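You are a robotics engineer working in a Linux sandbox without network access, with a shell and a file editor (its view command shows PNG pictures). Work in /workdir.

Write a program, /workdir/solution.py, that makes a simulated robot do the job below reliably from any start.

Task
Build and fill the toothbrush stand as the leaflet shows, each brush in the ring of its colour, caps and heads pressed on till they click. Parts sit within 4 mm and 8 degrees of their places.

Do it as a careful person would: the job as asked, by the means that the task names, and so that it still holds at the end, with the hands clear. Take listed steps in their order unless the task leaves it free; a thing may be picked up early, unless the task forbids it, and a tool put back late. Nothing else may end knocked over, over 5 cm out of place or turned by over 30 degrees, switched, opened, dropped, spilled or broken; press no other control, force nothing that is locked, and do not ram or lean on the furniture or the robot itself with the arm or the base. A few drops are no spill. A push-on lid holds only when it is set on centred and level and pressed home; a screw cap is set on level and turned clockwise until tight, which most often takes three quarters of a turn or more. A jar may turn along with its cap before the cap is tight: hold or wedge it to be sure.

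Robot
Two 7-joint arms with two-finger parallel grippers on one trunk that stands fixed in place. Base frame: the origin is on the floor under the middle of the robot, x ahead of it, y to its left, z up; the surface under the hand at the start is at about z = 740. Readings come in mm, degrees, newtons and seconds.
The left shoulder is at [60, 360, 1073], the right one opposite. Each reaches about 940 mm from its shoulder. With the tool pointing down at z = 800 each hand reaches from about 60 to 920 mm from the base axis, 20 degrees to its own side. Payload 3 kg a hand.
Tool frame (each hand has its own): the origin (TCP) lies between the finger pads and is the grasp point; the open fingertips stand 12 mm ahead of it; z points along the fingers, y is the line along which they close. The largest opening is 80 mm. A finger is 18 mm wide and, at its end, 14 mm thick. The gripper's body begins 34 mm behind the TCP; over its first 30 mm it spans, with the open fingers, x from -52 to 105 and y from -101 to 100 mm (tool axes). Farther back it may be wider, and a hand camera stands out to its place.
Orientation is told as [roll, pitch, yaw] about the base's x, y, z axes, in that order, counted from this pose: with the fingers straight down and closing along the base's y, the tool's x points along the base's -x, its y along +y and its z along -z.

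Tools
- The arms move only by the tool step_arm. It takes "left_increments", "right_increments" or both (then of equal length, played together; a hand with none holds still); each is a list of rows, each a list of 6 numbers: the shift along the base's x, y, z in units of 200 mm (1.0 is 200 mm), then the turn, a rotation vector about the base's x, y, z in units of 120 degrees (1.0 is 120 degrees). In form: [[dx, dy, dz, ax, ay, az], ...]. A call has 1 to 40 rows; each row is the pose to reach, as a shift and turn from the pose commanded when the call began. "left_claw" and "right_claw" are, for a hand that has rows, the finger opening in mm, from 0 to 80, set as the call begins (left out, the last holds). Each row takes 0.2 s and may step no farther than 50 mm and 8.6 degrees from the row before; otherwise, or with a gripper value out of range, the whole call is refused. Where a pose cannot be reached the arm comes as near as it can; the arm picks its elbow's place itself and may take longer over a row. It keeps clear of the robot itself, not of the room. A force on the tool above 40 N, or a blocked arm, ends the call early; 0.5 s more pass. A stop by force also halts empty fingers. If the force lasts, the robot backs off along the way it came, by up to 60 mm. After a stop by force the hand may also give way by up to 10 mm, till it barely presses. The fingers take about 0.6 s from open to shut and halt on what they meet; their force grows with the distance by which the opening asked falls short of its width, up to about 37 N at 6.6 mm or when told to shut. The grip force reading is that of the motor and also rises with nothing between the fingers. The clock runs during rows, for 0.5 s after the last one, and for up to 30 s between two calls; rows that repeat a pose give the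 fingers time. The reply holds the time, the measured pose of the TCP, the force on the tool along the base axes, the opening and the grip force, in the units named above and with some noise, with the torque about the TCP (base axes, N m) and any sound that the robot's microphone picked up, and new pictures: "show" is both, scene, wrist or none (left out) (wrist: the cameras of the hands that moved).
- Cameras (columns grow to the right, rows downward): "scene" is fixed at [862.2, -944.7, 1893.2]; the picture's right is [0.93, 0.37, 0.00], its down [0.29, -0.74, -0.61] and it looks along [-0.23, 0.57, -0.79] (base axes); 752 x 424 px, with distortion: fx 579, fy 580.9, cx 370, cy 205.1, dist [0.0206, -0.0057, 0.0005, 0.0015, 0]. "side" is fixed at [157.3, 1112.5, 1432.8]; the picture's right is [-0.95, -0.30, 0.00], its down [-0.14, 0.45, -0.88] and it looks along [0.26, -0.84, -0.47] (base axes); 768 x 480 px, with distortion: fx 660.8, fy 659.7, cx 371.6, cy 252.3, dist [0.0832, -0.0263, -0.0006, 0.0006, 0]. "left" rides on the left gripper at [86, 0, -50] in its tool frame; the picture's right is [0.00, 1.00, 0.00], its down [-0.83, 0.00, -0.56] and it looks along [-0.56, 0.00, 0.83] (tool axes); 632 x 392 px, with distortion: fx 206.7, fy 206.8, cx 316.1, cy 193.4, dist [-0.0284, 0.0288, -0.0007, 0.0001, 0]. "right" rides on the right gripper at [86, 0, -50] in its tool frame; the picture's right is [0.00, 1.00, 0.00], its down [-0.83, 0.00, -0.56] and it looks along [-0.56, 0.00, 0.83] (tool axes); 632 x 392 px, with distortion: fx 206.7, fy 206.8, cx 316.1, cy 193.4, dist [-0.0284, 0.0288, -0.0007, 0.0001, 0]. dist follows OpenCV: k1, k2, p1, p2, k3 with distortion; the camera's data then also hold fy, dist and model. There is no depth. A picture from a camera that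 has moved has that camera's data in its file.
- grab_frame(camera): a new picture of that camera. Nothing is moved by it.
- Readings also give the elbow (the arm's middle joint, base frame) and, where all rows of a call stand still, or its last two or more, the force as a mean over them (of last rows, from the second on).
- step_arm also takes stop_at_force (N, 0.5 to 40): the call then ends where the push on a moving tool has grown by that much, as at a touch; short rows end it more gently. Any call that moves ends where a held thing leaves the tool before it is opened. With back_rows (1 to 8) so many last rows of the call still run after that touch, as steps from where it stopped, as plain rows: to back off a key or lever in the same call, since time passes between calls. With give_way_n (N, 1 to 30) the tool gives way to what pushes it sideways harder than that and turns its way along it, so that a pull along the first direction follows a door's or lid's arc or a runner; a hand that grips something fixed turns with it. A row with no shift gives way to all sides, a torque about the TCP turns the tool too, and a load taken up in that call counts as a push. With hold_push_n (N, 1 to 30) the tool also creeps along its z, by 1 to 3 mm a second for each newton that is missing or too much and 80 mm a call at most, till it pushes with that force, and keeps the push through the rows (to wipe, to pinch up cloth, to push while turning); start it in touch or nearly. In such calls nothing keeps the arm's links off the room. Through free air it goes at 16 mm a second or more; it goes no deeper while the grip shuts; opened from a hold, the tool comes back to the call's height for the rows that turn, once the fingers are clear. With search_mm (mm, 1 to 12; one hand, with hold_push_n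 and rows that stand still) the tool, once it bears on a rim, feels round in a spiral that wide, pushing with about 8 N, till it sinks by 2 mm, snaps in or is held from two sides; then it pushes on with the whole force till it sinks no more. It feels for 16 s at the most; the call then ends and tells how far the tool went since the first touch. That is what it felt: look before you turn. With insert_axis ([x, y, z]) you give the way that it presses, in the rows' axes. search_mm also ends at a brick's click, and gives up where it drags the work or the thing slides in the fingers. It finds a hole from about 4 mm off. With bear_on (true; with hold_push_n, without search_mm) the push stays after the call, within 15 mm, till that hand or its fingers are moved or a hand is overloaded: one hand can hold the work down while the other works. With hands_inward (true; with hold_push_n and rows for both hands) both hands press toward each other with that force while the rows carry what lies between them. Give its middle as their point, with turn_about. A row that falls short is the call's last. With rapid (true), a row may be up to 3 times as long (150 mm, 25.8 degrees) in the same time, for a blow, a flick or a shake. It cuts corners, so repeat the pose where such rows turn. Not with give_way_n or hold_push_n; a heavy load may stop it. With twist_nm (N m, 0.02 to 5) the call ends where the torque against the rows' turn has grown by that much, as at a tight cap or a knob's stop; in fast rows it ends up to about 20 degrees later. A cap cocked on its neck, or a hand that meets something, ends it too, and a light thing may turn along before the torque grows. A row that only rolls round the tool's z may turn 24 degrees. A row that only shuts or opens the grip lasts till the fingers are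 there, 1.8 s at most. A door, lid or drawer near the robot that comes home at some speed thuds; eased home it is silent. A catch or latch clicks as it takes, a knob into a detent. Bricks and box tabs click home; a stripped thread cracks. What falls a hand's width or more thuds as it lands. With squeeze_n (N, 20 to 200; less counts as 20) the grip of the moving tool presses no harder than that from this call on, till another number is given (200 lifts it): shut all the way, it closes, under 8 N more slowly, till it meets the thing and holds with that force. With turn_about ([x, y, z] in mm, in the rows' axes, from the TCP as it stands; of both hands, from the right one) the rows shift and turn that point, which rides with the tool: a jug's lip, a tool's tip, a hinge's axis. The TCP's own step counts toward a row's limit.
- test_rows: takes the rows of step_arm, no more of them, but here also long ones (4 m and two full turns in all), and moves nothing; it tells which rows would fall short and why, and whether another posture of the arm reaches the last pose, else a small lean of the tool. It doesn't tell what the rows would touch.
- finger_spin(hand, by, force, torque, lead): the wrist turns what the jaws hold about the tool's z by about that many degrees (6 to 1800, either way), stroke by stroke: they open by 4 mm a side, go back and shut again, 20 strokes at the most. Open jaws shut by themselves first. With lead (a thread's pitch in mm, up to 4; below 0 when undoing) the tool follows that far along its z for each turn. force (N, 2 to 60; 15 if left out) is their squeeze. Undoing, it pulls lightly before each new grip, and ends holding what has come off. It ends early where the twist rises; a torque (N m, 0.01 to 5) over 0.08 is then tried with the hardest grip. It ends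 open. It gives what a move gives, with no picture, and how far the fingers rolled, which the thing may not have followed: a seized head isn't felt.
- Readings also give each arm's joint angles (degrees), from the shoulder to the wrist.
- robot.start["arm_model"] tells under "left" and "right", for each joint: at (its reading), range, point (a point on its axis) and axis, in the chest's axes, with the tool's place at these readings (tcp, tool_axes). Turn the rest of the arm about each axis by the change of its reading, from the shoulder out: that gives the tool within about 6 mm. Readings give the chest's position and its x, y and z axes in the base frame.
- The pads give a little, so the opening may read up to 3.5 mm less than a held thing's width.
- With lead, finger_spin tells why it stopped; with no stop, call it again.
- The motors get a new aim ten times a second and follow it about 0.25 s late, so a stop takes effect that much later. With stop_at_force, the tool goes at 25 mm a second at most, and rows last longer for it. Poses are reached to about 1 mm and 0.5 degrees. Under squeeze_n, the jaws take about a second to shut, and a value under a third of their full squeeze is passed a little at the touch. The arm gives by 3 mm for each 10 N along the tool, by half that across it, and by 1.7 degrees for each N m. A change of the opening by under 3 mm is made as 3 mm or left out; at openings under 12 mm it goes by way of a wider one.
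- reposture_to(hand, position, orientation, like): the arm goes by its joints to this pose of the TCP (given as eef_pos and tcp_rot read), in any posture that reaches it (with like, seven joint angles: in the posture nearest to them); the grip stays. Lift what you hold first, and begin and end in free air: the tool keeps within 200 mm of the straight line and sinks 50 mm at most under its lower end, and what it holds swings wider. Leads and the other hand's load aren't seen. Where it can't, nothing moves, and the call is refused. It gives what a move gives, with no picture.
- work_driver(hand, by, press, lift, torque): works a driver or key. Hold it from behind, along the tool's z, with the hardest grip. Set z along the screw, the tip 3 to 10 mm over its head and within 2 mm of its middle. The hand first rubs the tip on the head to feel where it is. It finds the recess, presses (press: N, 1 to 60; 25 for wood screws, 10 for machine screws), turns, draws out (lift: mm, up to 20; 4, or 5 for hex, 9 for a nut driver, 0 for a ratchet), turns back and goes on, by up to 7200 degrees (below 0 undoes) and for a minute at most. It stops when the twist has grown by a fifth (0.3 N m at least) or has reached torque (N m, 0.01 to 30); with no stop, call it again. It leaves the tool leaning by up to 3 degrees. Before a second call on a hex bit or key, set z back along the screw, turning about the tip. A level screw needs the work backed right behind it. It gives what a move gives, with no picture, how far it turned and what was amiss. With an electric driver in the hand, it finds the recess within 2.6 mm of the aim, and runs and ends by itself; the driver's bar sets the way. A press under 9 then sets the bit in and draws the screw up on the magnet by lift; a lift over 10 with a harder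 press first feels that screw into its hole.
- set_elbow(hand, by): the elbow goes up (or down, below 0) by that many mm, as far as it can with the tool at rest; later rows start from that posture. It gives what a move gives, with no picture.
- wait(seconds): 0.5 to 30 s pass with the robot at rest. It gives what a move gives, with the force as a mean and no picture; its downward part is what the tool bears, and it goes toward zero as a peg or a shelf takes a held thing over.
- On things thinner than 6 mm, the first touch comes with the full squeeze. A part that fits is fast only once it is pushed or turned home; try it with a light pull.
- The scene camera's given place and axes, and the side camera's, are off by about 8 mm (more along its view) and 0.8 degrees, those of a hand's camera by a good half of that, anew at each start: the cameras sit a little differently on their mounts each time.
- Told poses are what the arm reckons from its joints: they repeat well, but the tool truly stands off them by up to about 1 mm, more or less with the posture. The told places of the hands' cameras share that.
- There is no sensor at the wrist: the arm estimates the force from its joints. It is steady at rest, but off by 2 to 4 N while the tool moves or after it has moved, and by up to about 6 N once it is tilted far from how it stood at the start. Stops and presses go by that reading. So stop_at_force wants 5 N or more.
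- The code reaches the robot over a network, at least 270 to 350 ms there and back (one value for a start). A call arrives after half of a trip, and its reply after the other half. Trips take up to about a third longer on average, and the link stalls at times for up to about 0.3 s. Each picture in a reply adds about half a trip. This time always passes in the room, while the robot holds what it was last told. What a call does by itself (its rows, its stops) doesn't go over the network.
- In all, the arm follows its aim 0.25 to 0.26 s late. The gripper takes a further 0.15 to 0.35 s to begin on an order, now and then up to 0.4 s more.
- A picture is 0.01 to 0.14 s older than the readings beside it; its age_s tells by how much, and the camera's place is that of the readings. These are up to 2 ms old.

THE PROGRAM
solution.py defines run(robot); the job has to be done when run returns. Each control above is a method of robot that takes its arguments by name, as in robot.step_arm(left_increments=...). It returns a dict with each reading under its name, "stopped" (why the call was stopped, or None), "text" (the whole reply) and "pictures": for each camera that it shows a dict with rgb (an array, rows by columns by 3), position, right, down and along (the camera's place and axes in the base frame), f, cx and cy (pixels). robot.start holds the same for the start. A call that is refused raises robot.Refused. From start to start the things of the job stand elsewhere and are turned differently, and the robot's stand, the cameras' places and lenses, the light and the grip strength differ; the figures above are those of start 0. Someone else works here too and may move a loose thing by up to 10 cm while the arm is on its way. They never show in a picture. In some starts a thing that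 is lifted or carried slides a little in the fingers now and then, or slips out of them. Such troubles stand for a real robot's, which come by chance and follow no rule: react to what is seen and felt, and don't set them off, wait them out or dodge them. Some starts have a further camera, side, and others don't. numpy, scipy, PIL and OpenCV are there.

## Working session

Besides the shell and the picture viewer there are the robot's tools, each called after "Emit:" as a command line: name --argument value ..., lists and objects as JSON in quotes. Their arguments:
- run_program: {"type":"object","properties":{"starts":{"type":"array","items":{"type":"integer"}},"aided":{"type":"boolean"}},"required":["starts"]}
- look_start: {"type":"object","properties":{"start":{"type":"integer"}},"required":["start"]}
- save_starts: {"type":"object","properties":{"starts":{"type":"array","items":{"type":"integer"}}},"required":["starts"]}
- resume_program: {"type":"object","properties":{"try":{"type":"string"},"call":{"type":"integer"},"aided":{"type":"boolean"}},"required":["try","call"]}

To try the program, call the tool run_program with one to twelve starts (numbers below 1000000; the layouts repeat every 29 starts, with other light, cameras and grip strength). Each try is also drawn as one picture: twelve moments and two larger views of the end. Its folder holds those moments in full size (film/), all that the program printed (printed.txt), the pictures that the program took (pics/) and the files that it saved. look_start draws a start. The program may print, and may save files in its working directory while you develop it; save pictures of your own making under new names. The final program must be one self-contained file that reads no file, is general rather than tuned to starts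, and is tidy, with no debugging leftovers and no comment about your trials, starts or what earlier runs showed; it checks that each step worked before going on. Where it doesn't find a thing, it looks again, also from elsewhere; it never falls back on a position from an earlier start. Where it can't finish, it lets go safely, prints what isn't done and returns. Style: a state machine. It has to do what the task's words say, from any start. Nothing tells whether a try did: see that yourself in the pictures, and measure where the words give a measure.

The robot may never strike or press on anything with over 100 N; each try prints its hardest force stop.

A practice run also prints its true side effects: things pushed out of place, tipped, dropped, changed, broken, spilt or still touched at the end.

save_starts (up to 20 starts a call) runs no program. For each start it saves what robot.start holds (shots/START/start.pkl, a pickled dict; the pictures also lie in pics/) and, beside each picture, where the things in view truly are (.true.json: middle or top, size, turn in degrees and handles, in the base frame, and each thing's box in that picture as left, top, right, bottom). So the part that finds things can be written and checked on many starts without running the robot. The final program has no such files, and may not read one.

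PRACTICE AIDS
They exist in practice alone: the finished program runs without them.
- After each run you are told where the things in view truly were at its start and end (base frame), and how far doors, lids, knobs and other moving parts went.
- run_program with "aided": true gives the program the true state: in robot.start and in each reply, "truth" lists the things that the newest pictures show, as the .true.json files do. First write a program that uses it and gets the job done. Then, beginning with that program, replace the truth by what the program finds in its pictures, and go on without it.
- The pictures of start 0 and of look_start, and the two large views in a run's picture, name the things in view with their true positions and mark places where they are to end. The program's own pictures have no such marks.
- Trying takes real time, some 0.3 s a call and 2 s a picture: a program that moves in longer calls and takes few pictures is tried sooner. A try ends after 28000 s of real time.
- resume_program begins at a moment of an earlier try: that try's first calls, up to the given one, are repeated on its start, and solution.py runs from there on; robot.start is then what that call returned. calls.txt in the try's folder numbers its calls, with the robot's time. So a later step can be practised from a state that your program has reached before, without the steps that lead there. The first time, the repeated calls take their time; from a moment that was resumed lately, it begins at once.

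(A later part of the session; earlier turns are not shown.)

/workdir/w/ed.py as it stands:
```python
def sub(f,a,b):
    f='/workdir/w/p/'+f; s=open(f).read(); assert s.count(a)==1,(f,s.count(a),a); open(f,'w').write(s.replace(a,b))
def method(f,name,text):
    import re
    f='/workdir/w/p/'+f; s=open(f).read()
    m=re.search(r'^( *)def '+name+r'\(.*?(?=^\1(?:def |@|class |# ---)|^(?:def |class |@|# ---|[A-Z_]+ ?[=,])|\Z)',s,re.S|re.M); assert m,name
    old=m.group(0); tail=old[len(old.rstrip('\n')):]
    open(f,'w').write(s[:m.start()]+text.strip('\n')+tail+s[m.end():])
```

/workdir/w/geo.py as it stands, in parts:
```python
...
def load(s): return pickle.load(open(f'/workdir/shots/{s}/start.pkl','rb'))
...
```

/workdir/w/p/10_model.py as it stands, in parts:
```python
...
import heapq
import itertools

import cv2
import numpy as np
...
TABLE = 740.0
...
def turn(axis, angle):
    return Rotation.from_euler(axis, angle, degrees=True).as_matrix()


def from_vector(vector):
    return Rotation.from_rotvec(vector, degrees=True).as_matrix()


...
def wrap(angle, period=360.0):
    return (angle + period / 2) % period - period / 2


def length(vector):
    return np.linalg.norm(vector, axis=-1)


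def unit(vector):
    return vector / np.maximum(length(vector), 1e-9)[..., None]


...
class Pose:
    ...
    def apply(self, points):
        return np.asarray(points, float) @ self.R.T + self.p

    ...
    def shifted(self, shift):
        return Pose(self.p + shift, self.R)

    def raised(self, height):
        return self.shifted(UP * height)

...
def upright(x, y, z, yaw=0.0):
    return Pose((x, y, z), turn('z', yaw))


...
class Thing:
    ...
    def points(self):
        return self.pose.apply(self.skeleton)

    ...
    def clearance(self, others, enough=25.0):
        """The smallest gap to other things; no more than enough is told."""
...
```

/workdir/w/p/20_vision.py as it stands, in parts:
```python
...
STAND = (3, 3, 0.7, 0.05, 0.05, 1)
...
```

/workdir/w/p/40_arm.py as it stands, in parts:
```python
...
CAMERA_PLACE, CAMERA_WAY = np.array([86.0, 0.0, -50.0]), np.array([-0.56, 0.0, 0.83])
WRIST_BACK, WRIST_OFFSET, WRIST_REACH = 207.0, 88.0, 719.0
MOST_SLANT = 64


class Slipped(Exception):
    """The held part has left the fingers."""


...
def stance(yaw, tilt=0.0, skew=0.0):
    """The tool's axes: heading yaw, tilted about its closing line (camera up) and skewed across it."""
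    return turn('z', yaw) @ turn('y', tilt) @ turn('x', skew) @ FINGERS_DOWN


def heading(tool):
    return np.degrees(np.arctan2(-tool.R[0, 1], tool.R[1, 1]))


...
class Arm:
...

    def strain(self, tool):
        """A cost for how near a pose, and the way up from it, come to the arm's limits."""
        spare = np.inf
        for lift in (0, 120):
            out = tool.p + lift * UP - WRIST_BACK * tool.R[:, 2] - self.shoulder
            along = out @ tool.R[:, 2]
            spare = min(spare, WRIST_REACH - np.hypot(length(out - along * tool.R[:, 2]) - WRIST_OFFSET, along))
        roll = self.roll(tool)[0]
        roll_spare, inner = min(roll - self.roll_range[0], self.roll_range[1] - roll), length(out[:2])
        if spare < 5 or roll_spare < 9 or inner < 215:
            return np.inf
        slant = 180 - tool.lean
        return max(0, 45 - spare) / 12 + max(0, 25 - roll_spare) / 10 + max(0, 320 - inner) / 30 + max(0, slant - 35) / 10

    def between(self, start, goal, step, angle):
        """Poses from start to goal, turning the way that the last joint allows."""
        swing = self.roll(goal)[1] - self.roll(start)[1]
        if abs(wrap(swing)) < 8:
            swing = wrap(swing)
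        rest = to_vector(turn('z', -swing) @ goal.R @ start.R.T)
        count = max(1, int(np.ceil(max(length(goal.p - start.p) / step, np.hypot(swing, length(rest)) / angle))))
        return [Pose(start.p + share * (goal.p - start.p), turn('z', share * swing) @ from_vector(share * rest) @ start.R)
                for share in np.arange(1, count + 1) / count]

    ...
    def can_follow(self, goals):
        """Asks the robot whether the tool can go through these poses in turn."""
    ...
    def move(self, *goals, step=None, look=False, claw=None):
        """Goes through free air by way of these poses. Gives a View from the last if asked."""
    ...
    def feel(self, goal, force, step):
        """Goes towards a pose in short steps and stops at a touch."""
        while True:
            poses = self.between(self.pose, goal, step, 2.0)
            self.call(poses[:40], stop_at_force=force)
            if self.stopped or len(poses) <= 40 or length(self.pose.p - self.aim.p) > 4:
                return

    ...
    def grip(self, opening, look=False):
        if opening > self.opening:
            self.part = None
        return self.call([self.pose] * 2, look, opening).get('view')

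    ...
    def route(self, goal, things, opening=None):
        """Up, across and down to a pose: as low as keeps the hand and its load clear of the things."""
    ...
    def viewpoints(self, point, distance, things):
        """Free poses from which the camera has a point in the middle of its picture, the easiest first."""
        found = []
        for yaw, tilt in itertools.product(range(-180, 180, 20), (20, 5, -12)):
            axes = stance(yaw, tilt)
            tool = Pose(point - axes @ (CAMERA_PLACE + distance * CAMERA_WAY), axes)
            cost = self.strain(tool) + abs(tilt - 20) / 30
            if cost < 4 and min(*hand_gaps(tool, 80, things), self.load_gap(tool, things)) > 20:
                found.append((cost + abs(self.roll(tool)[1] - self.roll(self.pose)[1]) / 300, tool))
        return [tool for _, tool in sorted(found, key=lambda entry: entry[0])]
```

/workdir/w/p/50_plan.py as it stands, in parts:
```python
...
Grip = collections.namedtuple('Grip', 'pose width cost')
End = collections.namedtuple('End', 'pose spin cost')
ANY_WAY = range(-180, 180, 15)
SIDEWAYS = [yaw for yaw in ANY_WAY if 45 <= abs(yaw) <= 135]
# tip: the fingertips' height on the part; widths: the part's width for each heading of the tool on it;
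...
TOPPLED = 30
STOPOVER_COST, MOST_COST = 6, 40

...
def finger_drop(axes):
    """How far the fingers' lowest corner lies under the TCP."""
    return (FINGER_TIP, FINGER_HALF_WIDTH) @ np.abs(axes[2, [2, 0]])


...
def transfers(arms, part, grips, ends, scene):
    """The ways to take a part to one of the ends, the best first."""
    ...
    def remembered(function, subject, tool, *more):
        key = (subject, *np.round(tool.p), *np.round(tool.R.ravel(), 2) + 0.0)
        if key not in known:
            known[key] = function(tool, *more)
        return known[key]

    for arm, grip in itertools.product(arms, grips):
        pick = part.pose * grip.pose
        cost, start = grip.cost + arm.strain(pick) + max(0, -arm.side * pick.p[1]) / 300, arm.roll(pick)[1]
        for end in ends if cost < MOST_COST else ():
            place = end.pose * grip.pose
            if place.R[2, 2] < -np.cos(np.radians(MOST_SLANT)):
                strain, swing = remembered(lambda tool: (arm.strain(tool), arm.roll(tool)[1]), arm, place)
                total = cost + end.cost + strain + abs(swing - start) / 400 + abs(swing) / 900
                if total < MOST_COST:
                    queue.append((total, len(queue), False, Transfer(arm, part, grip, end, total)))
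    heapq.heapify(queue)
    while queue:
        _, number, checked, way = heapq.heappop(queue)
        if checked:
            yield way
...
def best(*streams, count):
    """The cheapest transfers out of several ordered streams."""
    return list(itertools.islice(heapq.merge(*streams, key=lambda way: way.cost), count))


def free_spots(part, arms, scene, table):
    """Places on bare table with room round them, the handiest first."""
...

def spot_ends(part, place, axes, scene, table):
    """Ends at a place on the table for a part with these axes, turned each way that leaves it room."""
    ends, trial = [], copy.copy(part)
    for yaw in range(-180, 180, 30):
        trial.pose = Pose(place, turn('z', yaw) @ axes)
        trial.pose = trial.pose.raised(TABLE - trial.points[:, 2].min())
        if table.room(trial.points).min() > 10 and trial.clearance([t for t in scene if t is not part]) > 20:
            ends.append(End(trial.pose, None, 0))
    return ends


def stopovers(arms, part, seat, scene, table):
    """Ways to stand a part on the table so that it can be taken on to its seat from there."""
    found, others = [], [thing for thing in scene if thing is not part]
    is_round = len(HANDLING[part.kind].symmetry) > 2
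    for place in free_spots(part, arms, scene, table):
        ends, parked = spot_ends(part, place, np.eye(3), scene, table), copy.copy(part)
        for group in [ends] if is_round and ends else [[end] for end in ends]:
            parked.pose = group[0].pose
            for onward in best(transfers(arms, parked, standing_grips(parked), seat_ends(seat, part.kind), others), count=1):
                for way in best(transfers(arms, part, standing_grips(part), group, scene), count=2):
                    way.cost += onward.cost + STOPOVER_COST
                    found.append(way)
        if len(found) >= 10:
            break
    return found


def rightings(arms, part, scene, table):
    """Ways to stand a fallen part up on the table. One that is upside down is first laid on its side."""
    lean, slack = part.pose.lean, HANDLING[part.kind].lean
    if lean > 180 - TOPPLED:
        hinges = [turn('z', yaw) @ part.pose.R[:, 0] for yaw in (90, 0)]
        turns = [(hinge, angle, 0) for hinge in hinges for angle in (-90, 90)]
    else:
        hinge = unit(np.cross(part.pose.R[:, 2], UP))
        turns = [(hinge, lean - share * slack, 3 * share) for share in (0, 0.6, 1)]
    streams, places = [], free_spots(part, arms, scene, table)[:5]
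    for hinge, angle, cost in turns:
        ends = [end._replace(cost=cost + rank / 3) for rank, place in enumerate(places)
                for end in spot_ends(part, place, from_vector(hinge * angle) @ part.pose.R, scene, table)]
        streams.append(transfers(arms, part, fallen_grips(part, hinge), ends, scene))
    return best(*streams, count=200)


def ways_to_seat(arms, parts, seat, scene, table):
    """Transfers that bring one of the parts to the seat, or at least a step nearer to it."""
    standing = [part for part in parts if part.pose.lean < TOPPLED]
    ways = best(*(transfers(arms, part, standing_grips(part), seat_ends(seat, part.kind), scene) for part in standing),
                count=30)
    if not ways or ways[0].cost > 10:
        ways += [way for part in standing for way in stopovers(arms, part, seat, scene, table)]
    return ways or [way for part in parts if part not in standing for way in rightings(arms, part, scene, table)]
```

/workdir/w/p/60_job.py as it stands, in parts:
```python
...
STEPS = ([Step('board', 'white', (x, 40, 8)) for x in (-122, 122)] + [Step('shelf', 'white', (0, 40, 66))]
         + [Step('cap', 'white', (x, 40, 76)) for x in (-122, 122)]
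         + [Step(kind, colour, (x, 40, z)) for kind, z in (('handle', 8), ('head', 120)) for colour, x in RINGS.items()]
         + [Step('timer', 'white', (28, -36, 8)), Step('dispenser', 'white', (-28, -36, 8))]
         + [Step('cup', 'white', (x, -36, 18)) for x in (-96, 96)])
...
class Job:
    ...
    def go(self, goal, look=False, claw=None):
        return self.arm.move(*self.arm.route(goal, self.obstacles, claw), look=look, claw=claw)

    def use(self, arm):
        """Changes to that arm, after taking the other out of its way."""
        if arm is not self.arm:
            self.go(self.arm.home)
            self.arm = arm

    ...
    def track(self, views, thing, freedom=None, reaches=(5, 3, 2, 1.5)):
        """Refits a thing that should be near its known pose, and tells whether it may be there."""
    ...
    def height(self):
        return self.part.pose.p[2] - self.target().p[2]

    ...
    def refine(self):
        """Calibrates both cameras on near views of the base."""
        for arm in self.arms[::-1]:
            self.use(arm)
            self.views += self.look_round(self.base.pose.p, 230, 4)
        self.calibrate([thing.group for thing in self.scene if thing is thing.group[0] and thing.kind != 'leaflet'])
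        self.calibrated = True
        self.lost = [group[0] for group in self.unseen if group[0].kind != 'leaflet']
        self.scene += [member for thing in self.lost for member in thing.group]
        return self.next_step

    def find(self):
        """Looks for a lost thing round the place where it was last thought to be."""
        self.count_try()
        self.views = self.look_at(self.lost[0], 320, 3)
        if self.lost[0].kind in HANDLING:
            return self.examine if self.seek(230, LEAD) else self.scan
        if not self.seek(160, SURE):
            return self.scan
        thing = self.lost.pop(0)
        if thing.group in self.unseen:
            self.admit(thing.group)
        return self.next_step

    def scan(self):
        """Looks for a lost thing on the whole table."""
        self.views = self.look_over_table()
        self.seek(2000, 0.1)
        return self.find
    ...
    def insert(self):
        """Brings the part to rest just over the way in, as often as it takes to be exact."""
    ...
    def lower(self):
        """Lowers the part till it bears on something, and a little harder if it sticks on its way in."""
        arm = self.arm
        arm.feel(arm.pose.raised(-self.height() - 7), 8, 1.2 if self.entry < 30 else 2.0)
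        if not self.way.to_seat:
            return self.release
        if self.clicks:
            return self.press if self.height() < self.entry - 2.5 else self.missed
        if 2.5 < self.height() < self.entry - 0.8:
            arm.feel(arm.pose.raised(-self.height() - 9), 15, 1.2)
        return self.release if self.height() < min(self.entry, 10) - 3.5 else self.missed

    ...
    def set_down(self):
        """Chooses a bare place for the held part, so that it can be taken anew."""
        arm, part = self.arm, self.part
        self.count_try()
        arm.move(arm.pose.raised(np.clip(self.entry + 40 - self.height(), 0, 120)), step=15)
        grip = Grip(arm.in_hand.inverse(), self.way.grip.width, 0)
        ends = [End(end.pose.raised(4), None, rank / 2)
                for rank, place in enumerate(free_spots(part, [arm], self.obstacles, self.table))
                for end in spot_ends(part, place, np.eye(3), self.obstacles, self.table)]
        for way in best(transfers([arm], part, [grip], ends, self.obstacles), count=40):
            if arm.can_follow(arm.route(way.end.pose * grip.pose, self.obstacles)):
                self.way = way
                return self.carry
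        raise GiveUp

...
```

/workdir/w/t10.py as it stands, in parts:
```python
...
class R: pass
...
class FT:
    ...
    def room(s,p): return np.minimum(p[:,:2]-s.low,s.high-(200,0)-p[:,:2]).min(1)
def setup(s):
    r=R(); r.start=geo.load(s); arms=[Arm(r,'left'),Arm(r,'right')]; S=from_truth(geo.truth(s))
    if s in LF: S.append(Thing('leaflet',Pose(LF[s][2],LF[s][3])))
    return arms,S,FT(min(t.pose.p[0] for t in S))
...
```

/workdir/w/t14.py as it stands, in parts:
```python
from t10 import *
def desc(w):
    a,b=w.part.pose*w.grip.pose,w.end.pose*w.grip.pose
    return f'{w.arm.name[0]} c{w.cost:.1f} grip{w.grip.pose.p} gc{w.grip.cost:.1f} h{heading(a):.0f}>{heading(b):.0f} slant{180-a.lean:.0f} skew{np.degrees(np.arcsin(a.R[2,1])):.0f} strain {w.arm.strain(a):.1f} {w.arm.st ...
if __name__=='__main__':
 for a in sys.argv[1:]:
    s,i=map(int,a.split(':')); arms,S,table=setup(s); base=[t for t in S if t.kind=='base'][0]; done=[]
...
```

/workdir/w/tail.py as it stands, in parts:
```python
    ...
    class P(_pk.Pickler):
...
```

```bash
cd /workdir/w; python3 - <<'E'
from ed import *
sub('40_arm.py',"WRIST_BACK, WRIST_OFFSET, WRIST_REACH = 207.0, 88.0, 719.0","UPPER_ARM, FOREARM, FOREARM_BEND, WRIST_OFFSET, WRIST_BACK = 326.6, 392.8, 12.1, 88.0, 207.0")
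sub('40_arm.py',"class Slipped(Exception):","Posture = collections.namedtuple('Posture', 'spare inner twist bend roll heading')\n\n\nclass Slipped(Exception):")
sub('40_arm.py',"MOST_SLANT = 64\n\n\nPosture","MOST_SLANT = 64\nPosture")
method('40_arm.py','roll','''
    def posture(self, tool):
        """How the arm holds a pose with its elbow up: the reach to spare, the wrist's distance from the
        shoulder in plan, the three wrist joints' angles, and the tool's heading counted on from the last."""
        along = tool.R[:, 2]
        flange = tool.p - WRIST_BACK * along - self.shoulder
        forearm = flange
        for _ in range(3):
            crank = forearm - (forearm @ along) * along
            crank /= math.hypot(*crank) + 1e-9
            x, y, z = flange - WRIST_OFFSET * crank
            span, bearing = math.hypot(x, y, z), math.atan2(y, x)
            closing = min(1.0, (span ** 2 + FOREARM ** 2 - UPPER_ARM ** 2) / (2 * span * FOREARM))
            pitch = math.acos(closing) - math.asin(z / span) + math.radians(FOREARM_BEND)
            forearm = np.array([math.cos(pitch) * math.cos(bearing), math.cos(pitch) * math.sin(bearing), -math.sin(pitch)])
        sideways = np.array([-math.sin(bearing), math.cos(bearing), 0])
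        twist, bend = np.degrees(np.arccos(np.clip([np.linalg.det([crank, along, sideways]), forearm @ along], -1, 1)))
        middle = sum(self.roll_range) / 2
        roll = wrap(math.degrees(math.atan2(*-(crank @ tool.R)[1::-1])) - middle) + middle
        counted = math.degrees(bearing) + roll
        return Posture(UPPER_ARM + FOREARM - span, math.hypot(x, y), twist, bend, roll, counted + wrap(heading(tool) - counted))
''')
method('40_arm.py','strain','''
    def strain(self, tool):
        """A cost for how near a pose, and the way up from it, come to the arm's limits."""
        low, high = self.posture(tool), self.posture(tool.raised(120))
        spare = min(low.spare, high.spare)
        roll_spare = min(low.roll - self.roll_range[0], self.roll_range[1] - low.roll)
        if spare < 5 or roll_spare < 9 or low.inner < 130 or low.twist > 125 or low.bend < 10:
            return np.inf
        return max(0, 45 - spare) / 12 + max(0, 25 - roll_spare) / 10 + max(0, 235 - low.inner) / 30 \\
            + max(0, low.twist - 70) / 20 + max(0, 25 - low.bend) / 8 + max(0, 145 - tool.lean) / 10
''')
sub('40_arm.py',"swing = self.roll(goal)[1] - self.roll(start)[1]","swing = self.posture(goal).heading - self.posture(start).heading")
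sub('40_arm.py',"abs(self.roll(tool)[1] - self.roll(self.pose)[1]) / 300","abs(self.posture(tool).heading - self.posture(self.pose).heading) / 300")
sub('50_plan.py',"arm.roll(pick)[1]","arm.posture(pick).heading")
sub('50_plan.py',"arm.roll(tool)[1]","arm.posture(tool).heading")
sub('10_model.py',"import itertools\n","import itertools\nimport math\n")
sub('50_plan.py',"ANY_WAY = range(-180, 180, 15)","ANY_WAY = range(-180, 180, 10)")
sub('50_plan.py',"if 45 <= abs(yaw) <= 135]","if 40 <= abs(yaw) <= 140]")
E
python3 - <<'E'
from t10 import *
arms,S,table=setup(13); A={a.name:a for a in arms}; rows=[]
for run in ('015_start101','014_start102'):
  for r in pickle.load(open(f'/workdir/runs/{run}/views.pkl','rb')):
    a=A[r['hand']]; T=Pose(r['p'],r['R']); P=a.posture(T); q=r['q']
    rows.append((q[2],180-T.lean,abs(q[4])-P.twist,q[5]-P.bend,q[6]*a.side-P.roll,P.twist))
rows=np.array(rows); m=np.abs(rows[:,0])<6; print(m.sum()); print(rows[m][np.argsort(-rows[m][:,1])][:12]); print(np.percentile(np.abs(rows[:,2:5]),[50,90,100],axis=0))
t0=time.time()
for _ in range(1000): a.strain(T)
print(time.time()-t0)
E
```

```text
48
[[  3.1   20.3   -1.91  -0.6   -0.73  26.81]
 [  0.4   20.2    0.63   0.12   1.14  21.77]
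 [ -4.8   20.    -1.96  -0.55  -1.3   12.76]
 [ -3.4   19.9   -0.7   -0.35  -0.07  21.5 ]
 [ -3.8   19.9    0.53   0.    -0.67   4.77]
 [  4.1   15.3    0.37   0.12   0.62  13.43]
 [  4.8   15.2    0.09   0.04   0.31  12.01]
 [ -4.9   15.    -0.13  -0.11  -0.22  13.13]
 [ -1.5   14.8    0.05  -0.05   0.31  13.05]
 [ -1.5    7.01   1.72   0.24   1.13  10.38]
 [  0.1    7.     1.7   -0.04  -1.32   6.5 ]
 [  3.8    6.9   16.63   0.26 -12.56   7.87]]
[[12.79  1.21  8.67]
 [44.83 11.17 22.67]
 [67.83 16.56 54.65]]
0.07429838180541992
```

```bash
cd /workdir/w; python3 - <<'E'
from ed import *
sub('50_plan.py','''def spot_ends(part, place, axes, scene, table):
    """Ends at a place on the table for a part with these axes, turned each way that leaves it room."""''','''def spot_ends(part, place, scene, table, axes=np.eye(3), hover=7.0):
    """Ends at a place on the table for a part with these axes, turned each way that leaves it room.
    They hover a little, as the fingers may touch down first."""''')
sub('50_plan.py',"trial.pose.raised(TABLE - trial.points[:, 2].min())","trial.pose.raised(TABLE + hover - trial.points[:, 2].min())")
sub('50_plan.py',"spot_ends(part, place, np.eye(3), scene, table), copy.copy(part)","spot_ends(part, place, scene, table), copy.copy(part)")
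sub('50_plan.py',"parked.pose = group[0].pose\n","parked.pose = upright(*place, group[0].pose.yaw)\n")
sub('50_plan.py',"spot_ends(part, place, from_vector(hinge * angle) @ part.pose.R, scene, table)]","spot_ends(part, place, scene, table, from_vector(hinge * angle) @ part.pose.R, 0)]")
sub('50_plan.py','''def ways_to_seat(''','''def drawings(arms, base, scene):
    """Ways to draw the base a little towards the nearer arm by a knob, if its shelf would be out of reach."""
    gap = min(((arm.shoulder - base.pose.apply((0, 40, 0))) * (1, 1, 0) for arm in arms), key=length)
    if length(gap) < FAR_REACH:
        return []
    moved, ends = copy.copy(base), []
    for angle in (0, -20, 20, -40, 40):
        moved.pose = base.pose.shifted(turn('z', angle) @ unit(gap) * 40)
        if moved.clearance([thing for thing in scene if thing is not base]) > 8:
            ends.append(End(moved.pose, None, abs(angle) / 8))
    grips = [Grip(Pose((x, -36, 20.5 + finger_drop(stance(yaw, tilt))), stance(yaw, tilt)), 45, abs(tilt) / 3)
             for x, yaw, tilt in itertools.product((-96, 96), ANY_WAY, (0, -7, 7))]
    return best(transfers(arms, base, grips, ends, scene), count=20)


def ways_to_seat(''')
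sub('50_plan.py',"STOPOVER_COST, MOST_COST = 6, 40","FAR_REACH = 785\nSTOPOVER_COST, MOST_COST = 6, 40")
sub('60_job.py','''        ends = [End(end.pose.raised(4), None, rank / 2)
                for rank, place in enumerate(free_spots(part, [arm], self.obstacles, self.table))
                for end in spot_ends(part, place, np.eye(3), self.obstacles, self.table)]''','''        ends = [end._replace(cost=rank / 2) for rank, place in enumerate(free_spots(part, [arm], self.obstacles, self.table))
                for end in spot_ends(part, place, self.obstacles, self.table)]''')
sub('60_job.py',"arm.feel(arm.pose.raised(-self.height() - 7), 8, 1.2 if self.entry < 30 else 2.0)","arm.feel(arm.pose.raised(-self.height() - (7 if self.way.to_seat else 13)), 8, 1.2 if self.entry < 30 else 2.0)")
sub('60_job.py','''        self.scene += [member for thing in self.lost for member in thing.group]
        return self.next_step
''','''        self.scene += [member for thing in self.lost for member in thing.group]
        return self.draw_near

    def draw_near(self):
        """Slides the base nearer if it lies at the very end of the arms' reach."""
        for way in drawings(self.arms, self.base, self.obstacles):
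            arm, tool = way.arm, self.base.pose * way.grip.pose
            self.use(arm)
            if arm.can_follow(arm.route(tool.raised(50), self.obstacles) + [tool, way.end.pose * way.grip.pose]):
                if self.track([self.go(tool.raised(50), True, way.opening)], self.base, STAND):
                    arm.feel(self.base.pose * way.grip.pose, 10, 3.0)
                    arm.grip(0)
                    if abs(arm.opening - way.grip.width) < 5:
                        arm.feel(arm.pose.shifted((way.end.pose.p - self.base.pose.p) * (1, 1, 0)), 20, 2.5)
                    arm.grip(way.opening)
                    arm.move(arm.pose.raised(60))
                self.lost.insert(0, self.base)
                break
        return self.next_step
''')
E
python3 t14.py 6:2 19:2 7:2 24:4; python3 - <<'E'
from t14 import *
arms,S,table=setup(7); base=[t for t in S if t.kind=='base'][0]
W=drawings(arms,base,S)
for w in W[:3]: print(desc(w))
base.pose=W[0].end.pose; done=[]
for k,c,place in STEPS:
    seat=base.pose*Pose(place); P=[t for t in S if (t.kind,t.colour)==(k,c) and t not in done]
    w=sorted(ways_to_seat(arms,P,seat,S,table),key=lambda w:w.cost)[0]; print(k,desc(w)); w.part.pose=seat; done.append(w.part)
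E
```

```text
6:2 30 0
   l c5.2 grip[-30.    0.   12.4] gc2.5 h91>19 slant0 skew0 strain 0.0 0.0 end[ 628.02 -111.82  806.  ] 0 [5.9 8.8] [25. 25.]
   l c5.4 grip[-30.    0.   12.4] gc2.5 h-89>-161 slant0 skew0 strain 0.0 0.0 end[ 628.02 -111.82  806.  ] 0 [5.9 8.8] [25. 25.]
   l c6.1 grip[-30.    0.   13.4] gc3.5 h91>19 slant7 skew0 strain 0.0 0.9 end[ 628.02 -111.82  806.  ] 0 [10.1 10. ] [25. 25.]
19:2 37 2
   l c9.7 grip[ 0.   0.  12.4] gc0.0 h-85>-90 slant0 skew0 strain 0.0 0.0 end[ 518. -220.  747.] None [25.  11.2] [25.  7.]
   l c11.1 grip[ 0.   0.  13.4] gc1.4 h-85>-90 slant7 skew0 strain 0.0 0.0 end[ 518. -220.  747.] None [25.  11.3] [24.3  7. ]
   l c12.9 grip[ 0.   0.  12.4] gc0.0 h95>-90 slant0 skew0 strain 1.3 0.0 end[ 518. -220.  747.] None [25.  11.2] [25.  7.]
7:2 3 1
   l c37.5 grip[-75.     0.    14.89] gc28.8 h93>102 slant31 skew-11 strain 2.6 4.0 end[847.78 -92.82 806.  ] 0 [25.   3.1] [15.9 25. ]
   l c37.7 grip[-75.     0.    14.89] gc30.1 h-87>-78 slant31 skew11 strain 2.6 2.9 end[847.78 -92.82 806.  ] 0 [25.   3.1] [15.9 25. ]
   l c38.7 grip[-75.     0.    15.06] gc29.8 h95>104 slant37 skew-11 strain 3.3 3.0 end[847.78 -92.82 806.  ] 0 [25.   4.4] [11. 25.]
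24:4 40 12
   l c19.3 grip[ 0.    0.   17.93] gc7.0 h136>92 slant49 skew0 strain 4.9 1.4 end[750.53  -2.77 816.  ] 60 [8.9 3. ] [25.  3.]
   l c19.3 grip[ 0.    0.   17.93] gc7.0 h136>82 slant49 skew0 strain 4.9 1.4 end[750.53  -2.77 816.  ] 50 [8.9 3. ] [25.  3.]
   l c19.3 grip[ 0.    0.   17.93] gc7.0 h136>102 slant49 skew0 strain 4.9 1.5 end[750.53  -2.77 816.  ] 70 [8.9 3. ] [22.9  3. ]
r c0.0 grip[ 96.  -36.   32.9] gc0.0 h-34>-34 slant0 skew0 strain 0.0 0.0 end[ 770.12 -109.85  740.  ] None
r c0.0 grip[ 96.  -36.   32.9] gc0.0 h-44>-44 slant0 skew0 strain 0.0 0.0 end[ 770.12 -109.85  740.  ] None
r c0.1 grip[ 96.  -36.   32.9] gc0.0 h46>46 slant0 skew0 strain 0.0 0.0 end[ 770.12 -109.85  740.  ] None
board l c5.5 grip[ 0.    0.   54.21] gc2.7 h-95>-84 slant14 skew0 strain 0.0 2.7 end[797.15  15.66 748.  ] 0
board r c6.7 grip[ 0.    0.   54.21] gc2.7 h85>96 slant14 skew0 strain 2.1 1.2 end[ 822.66 -227.    748.  ] 0
shelf l c31.1 grip[-75.     0.    14.12] gc24.4 h-91>-82 slant16 skew7 strain 3.3 2.9 end[ 809.9  -105.67  806.  ] 0
cap l c6.9 grip[ 0.    0.   17.21] gc2.0 h-158>156 slant14 skew0 strain 0.0 0.5 end[797.15  15.66 816.  ] 10
cap l c13.4 grip[ 0.   0.  15.4] gc0.0 h38>40 slant0 skew0 strain 0.0 0.0 end[ 578. -100.  747.] None
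handle r c6.3 grip[ 0.   0.  99.4] gc1.6 h46>56 slant7 skew0 strain 0.0 2.9 end[801.75 -28.1  748.  ] 0
handle r c5.0 grip[ 0.   0.  99.4] gc1.6 h46>56 slant7 skew0 strain 0.0 1.8 end[807.18 -79.82 748.  ] 0
handle r c2.6 grip[ 0.   0.  99.4] gc1.6 h46>56 slant7 skew0 strain 0.0 0.9 end[ 812.62 -131.53  748.  ] 0
handle r c2.0 grip[ 0.   0.  99.4] gc1.6 h46>56 slant7 skew0 strain 0.0 0.3 end[ 818.06 -183.25  748.  ] 0
head r c7.6 grip[ 0.    0.   38.21] gc3.0 h46>56 slant14 skew0 strain 0.0 1.8 end[801.75 -28.1  860.  ] 0
head r c3.4 grip[ 0.    0.   38.21] gc2.9 h36>46 slant14 skew0 strain 0.0 0.4 end[807.18 -79.82 860.  ] 0
head r c3.1 grip[ 0.    0.   38.21] gc3.0 h46>56 slant14 skew0 strain 0.1 0.0 end[ 812.62 -131.53  860.  ] 0
head r c2.8 grip[ 0.   0.  37.4] gc1.6 h46>56 slant7 skew0 strain 0.0 1.1 end[ 818.06 -183.25  860.  ] 0
timer r c2.7 grip[ 0.    0.   64.21] gc2.7 h-4>-4 slant14 skew0 strain 0.0 0.0 end[ 737.25 -141.46  748.  ] -140
dispenser r c0.5 grip[ 0.   0.  88.4] gc0.0 h5>6 slant0 skew0 strain 0.0 0.0 end[731.39 -85.77 748.  ] -160
cup l c1.5 grip[ 0.   0.  63.4] gc1.4 h-65>-44 slant7 skew0 strain 0.0 0.0 end[724.28 -18.14 758.  ] -170
cup r c2.0 grip[ 0.   0.  63.4] gc1.4 h27>26 slant7 skew0 strain 0.0 0.0 end[ 744.35 -209.09  758.  ] 150
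```

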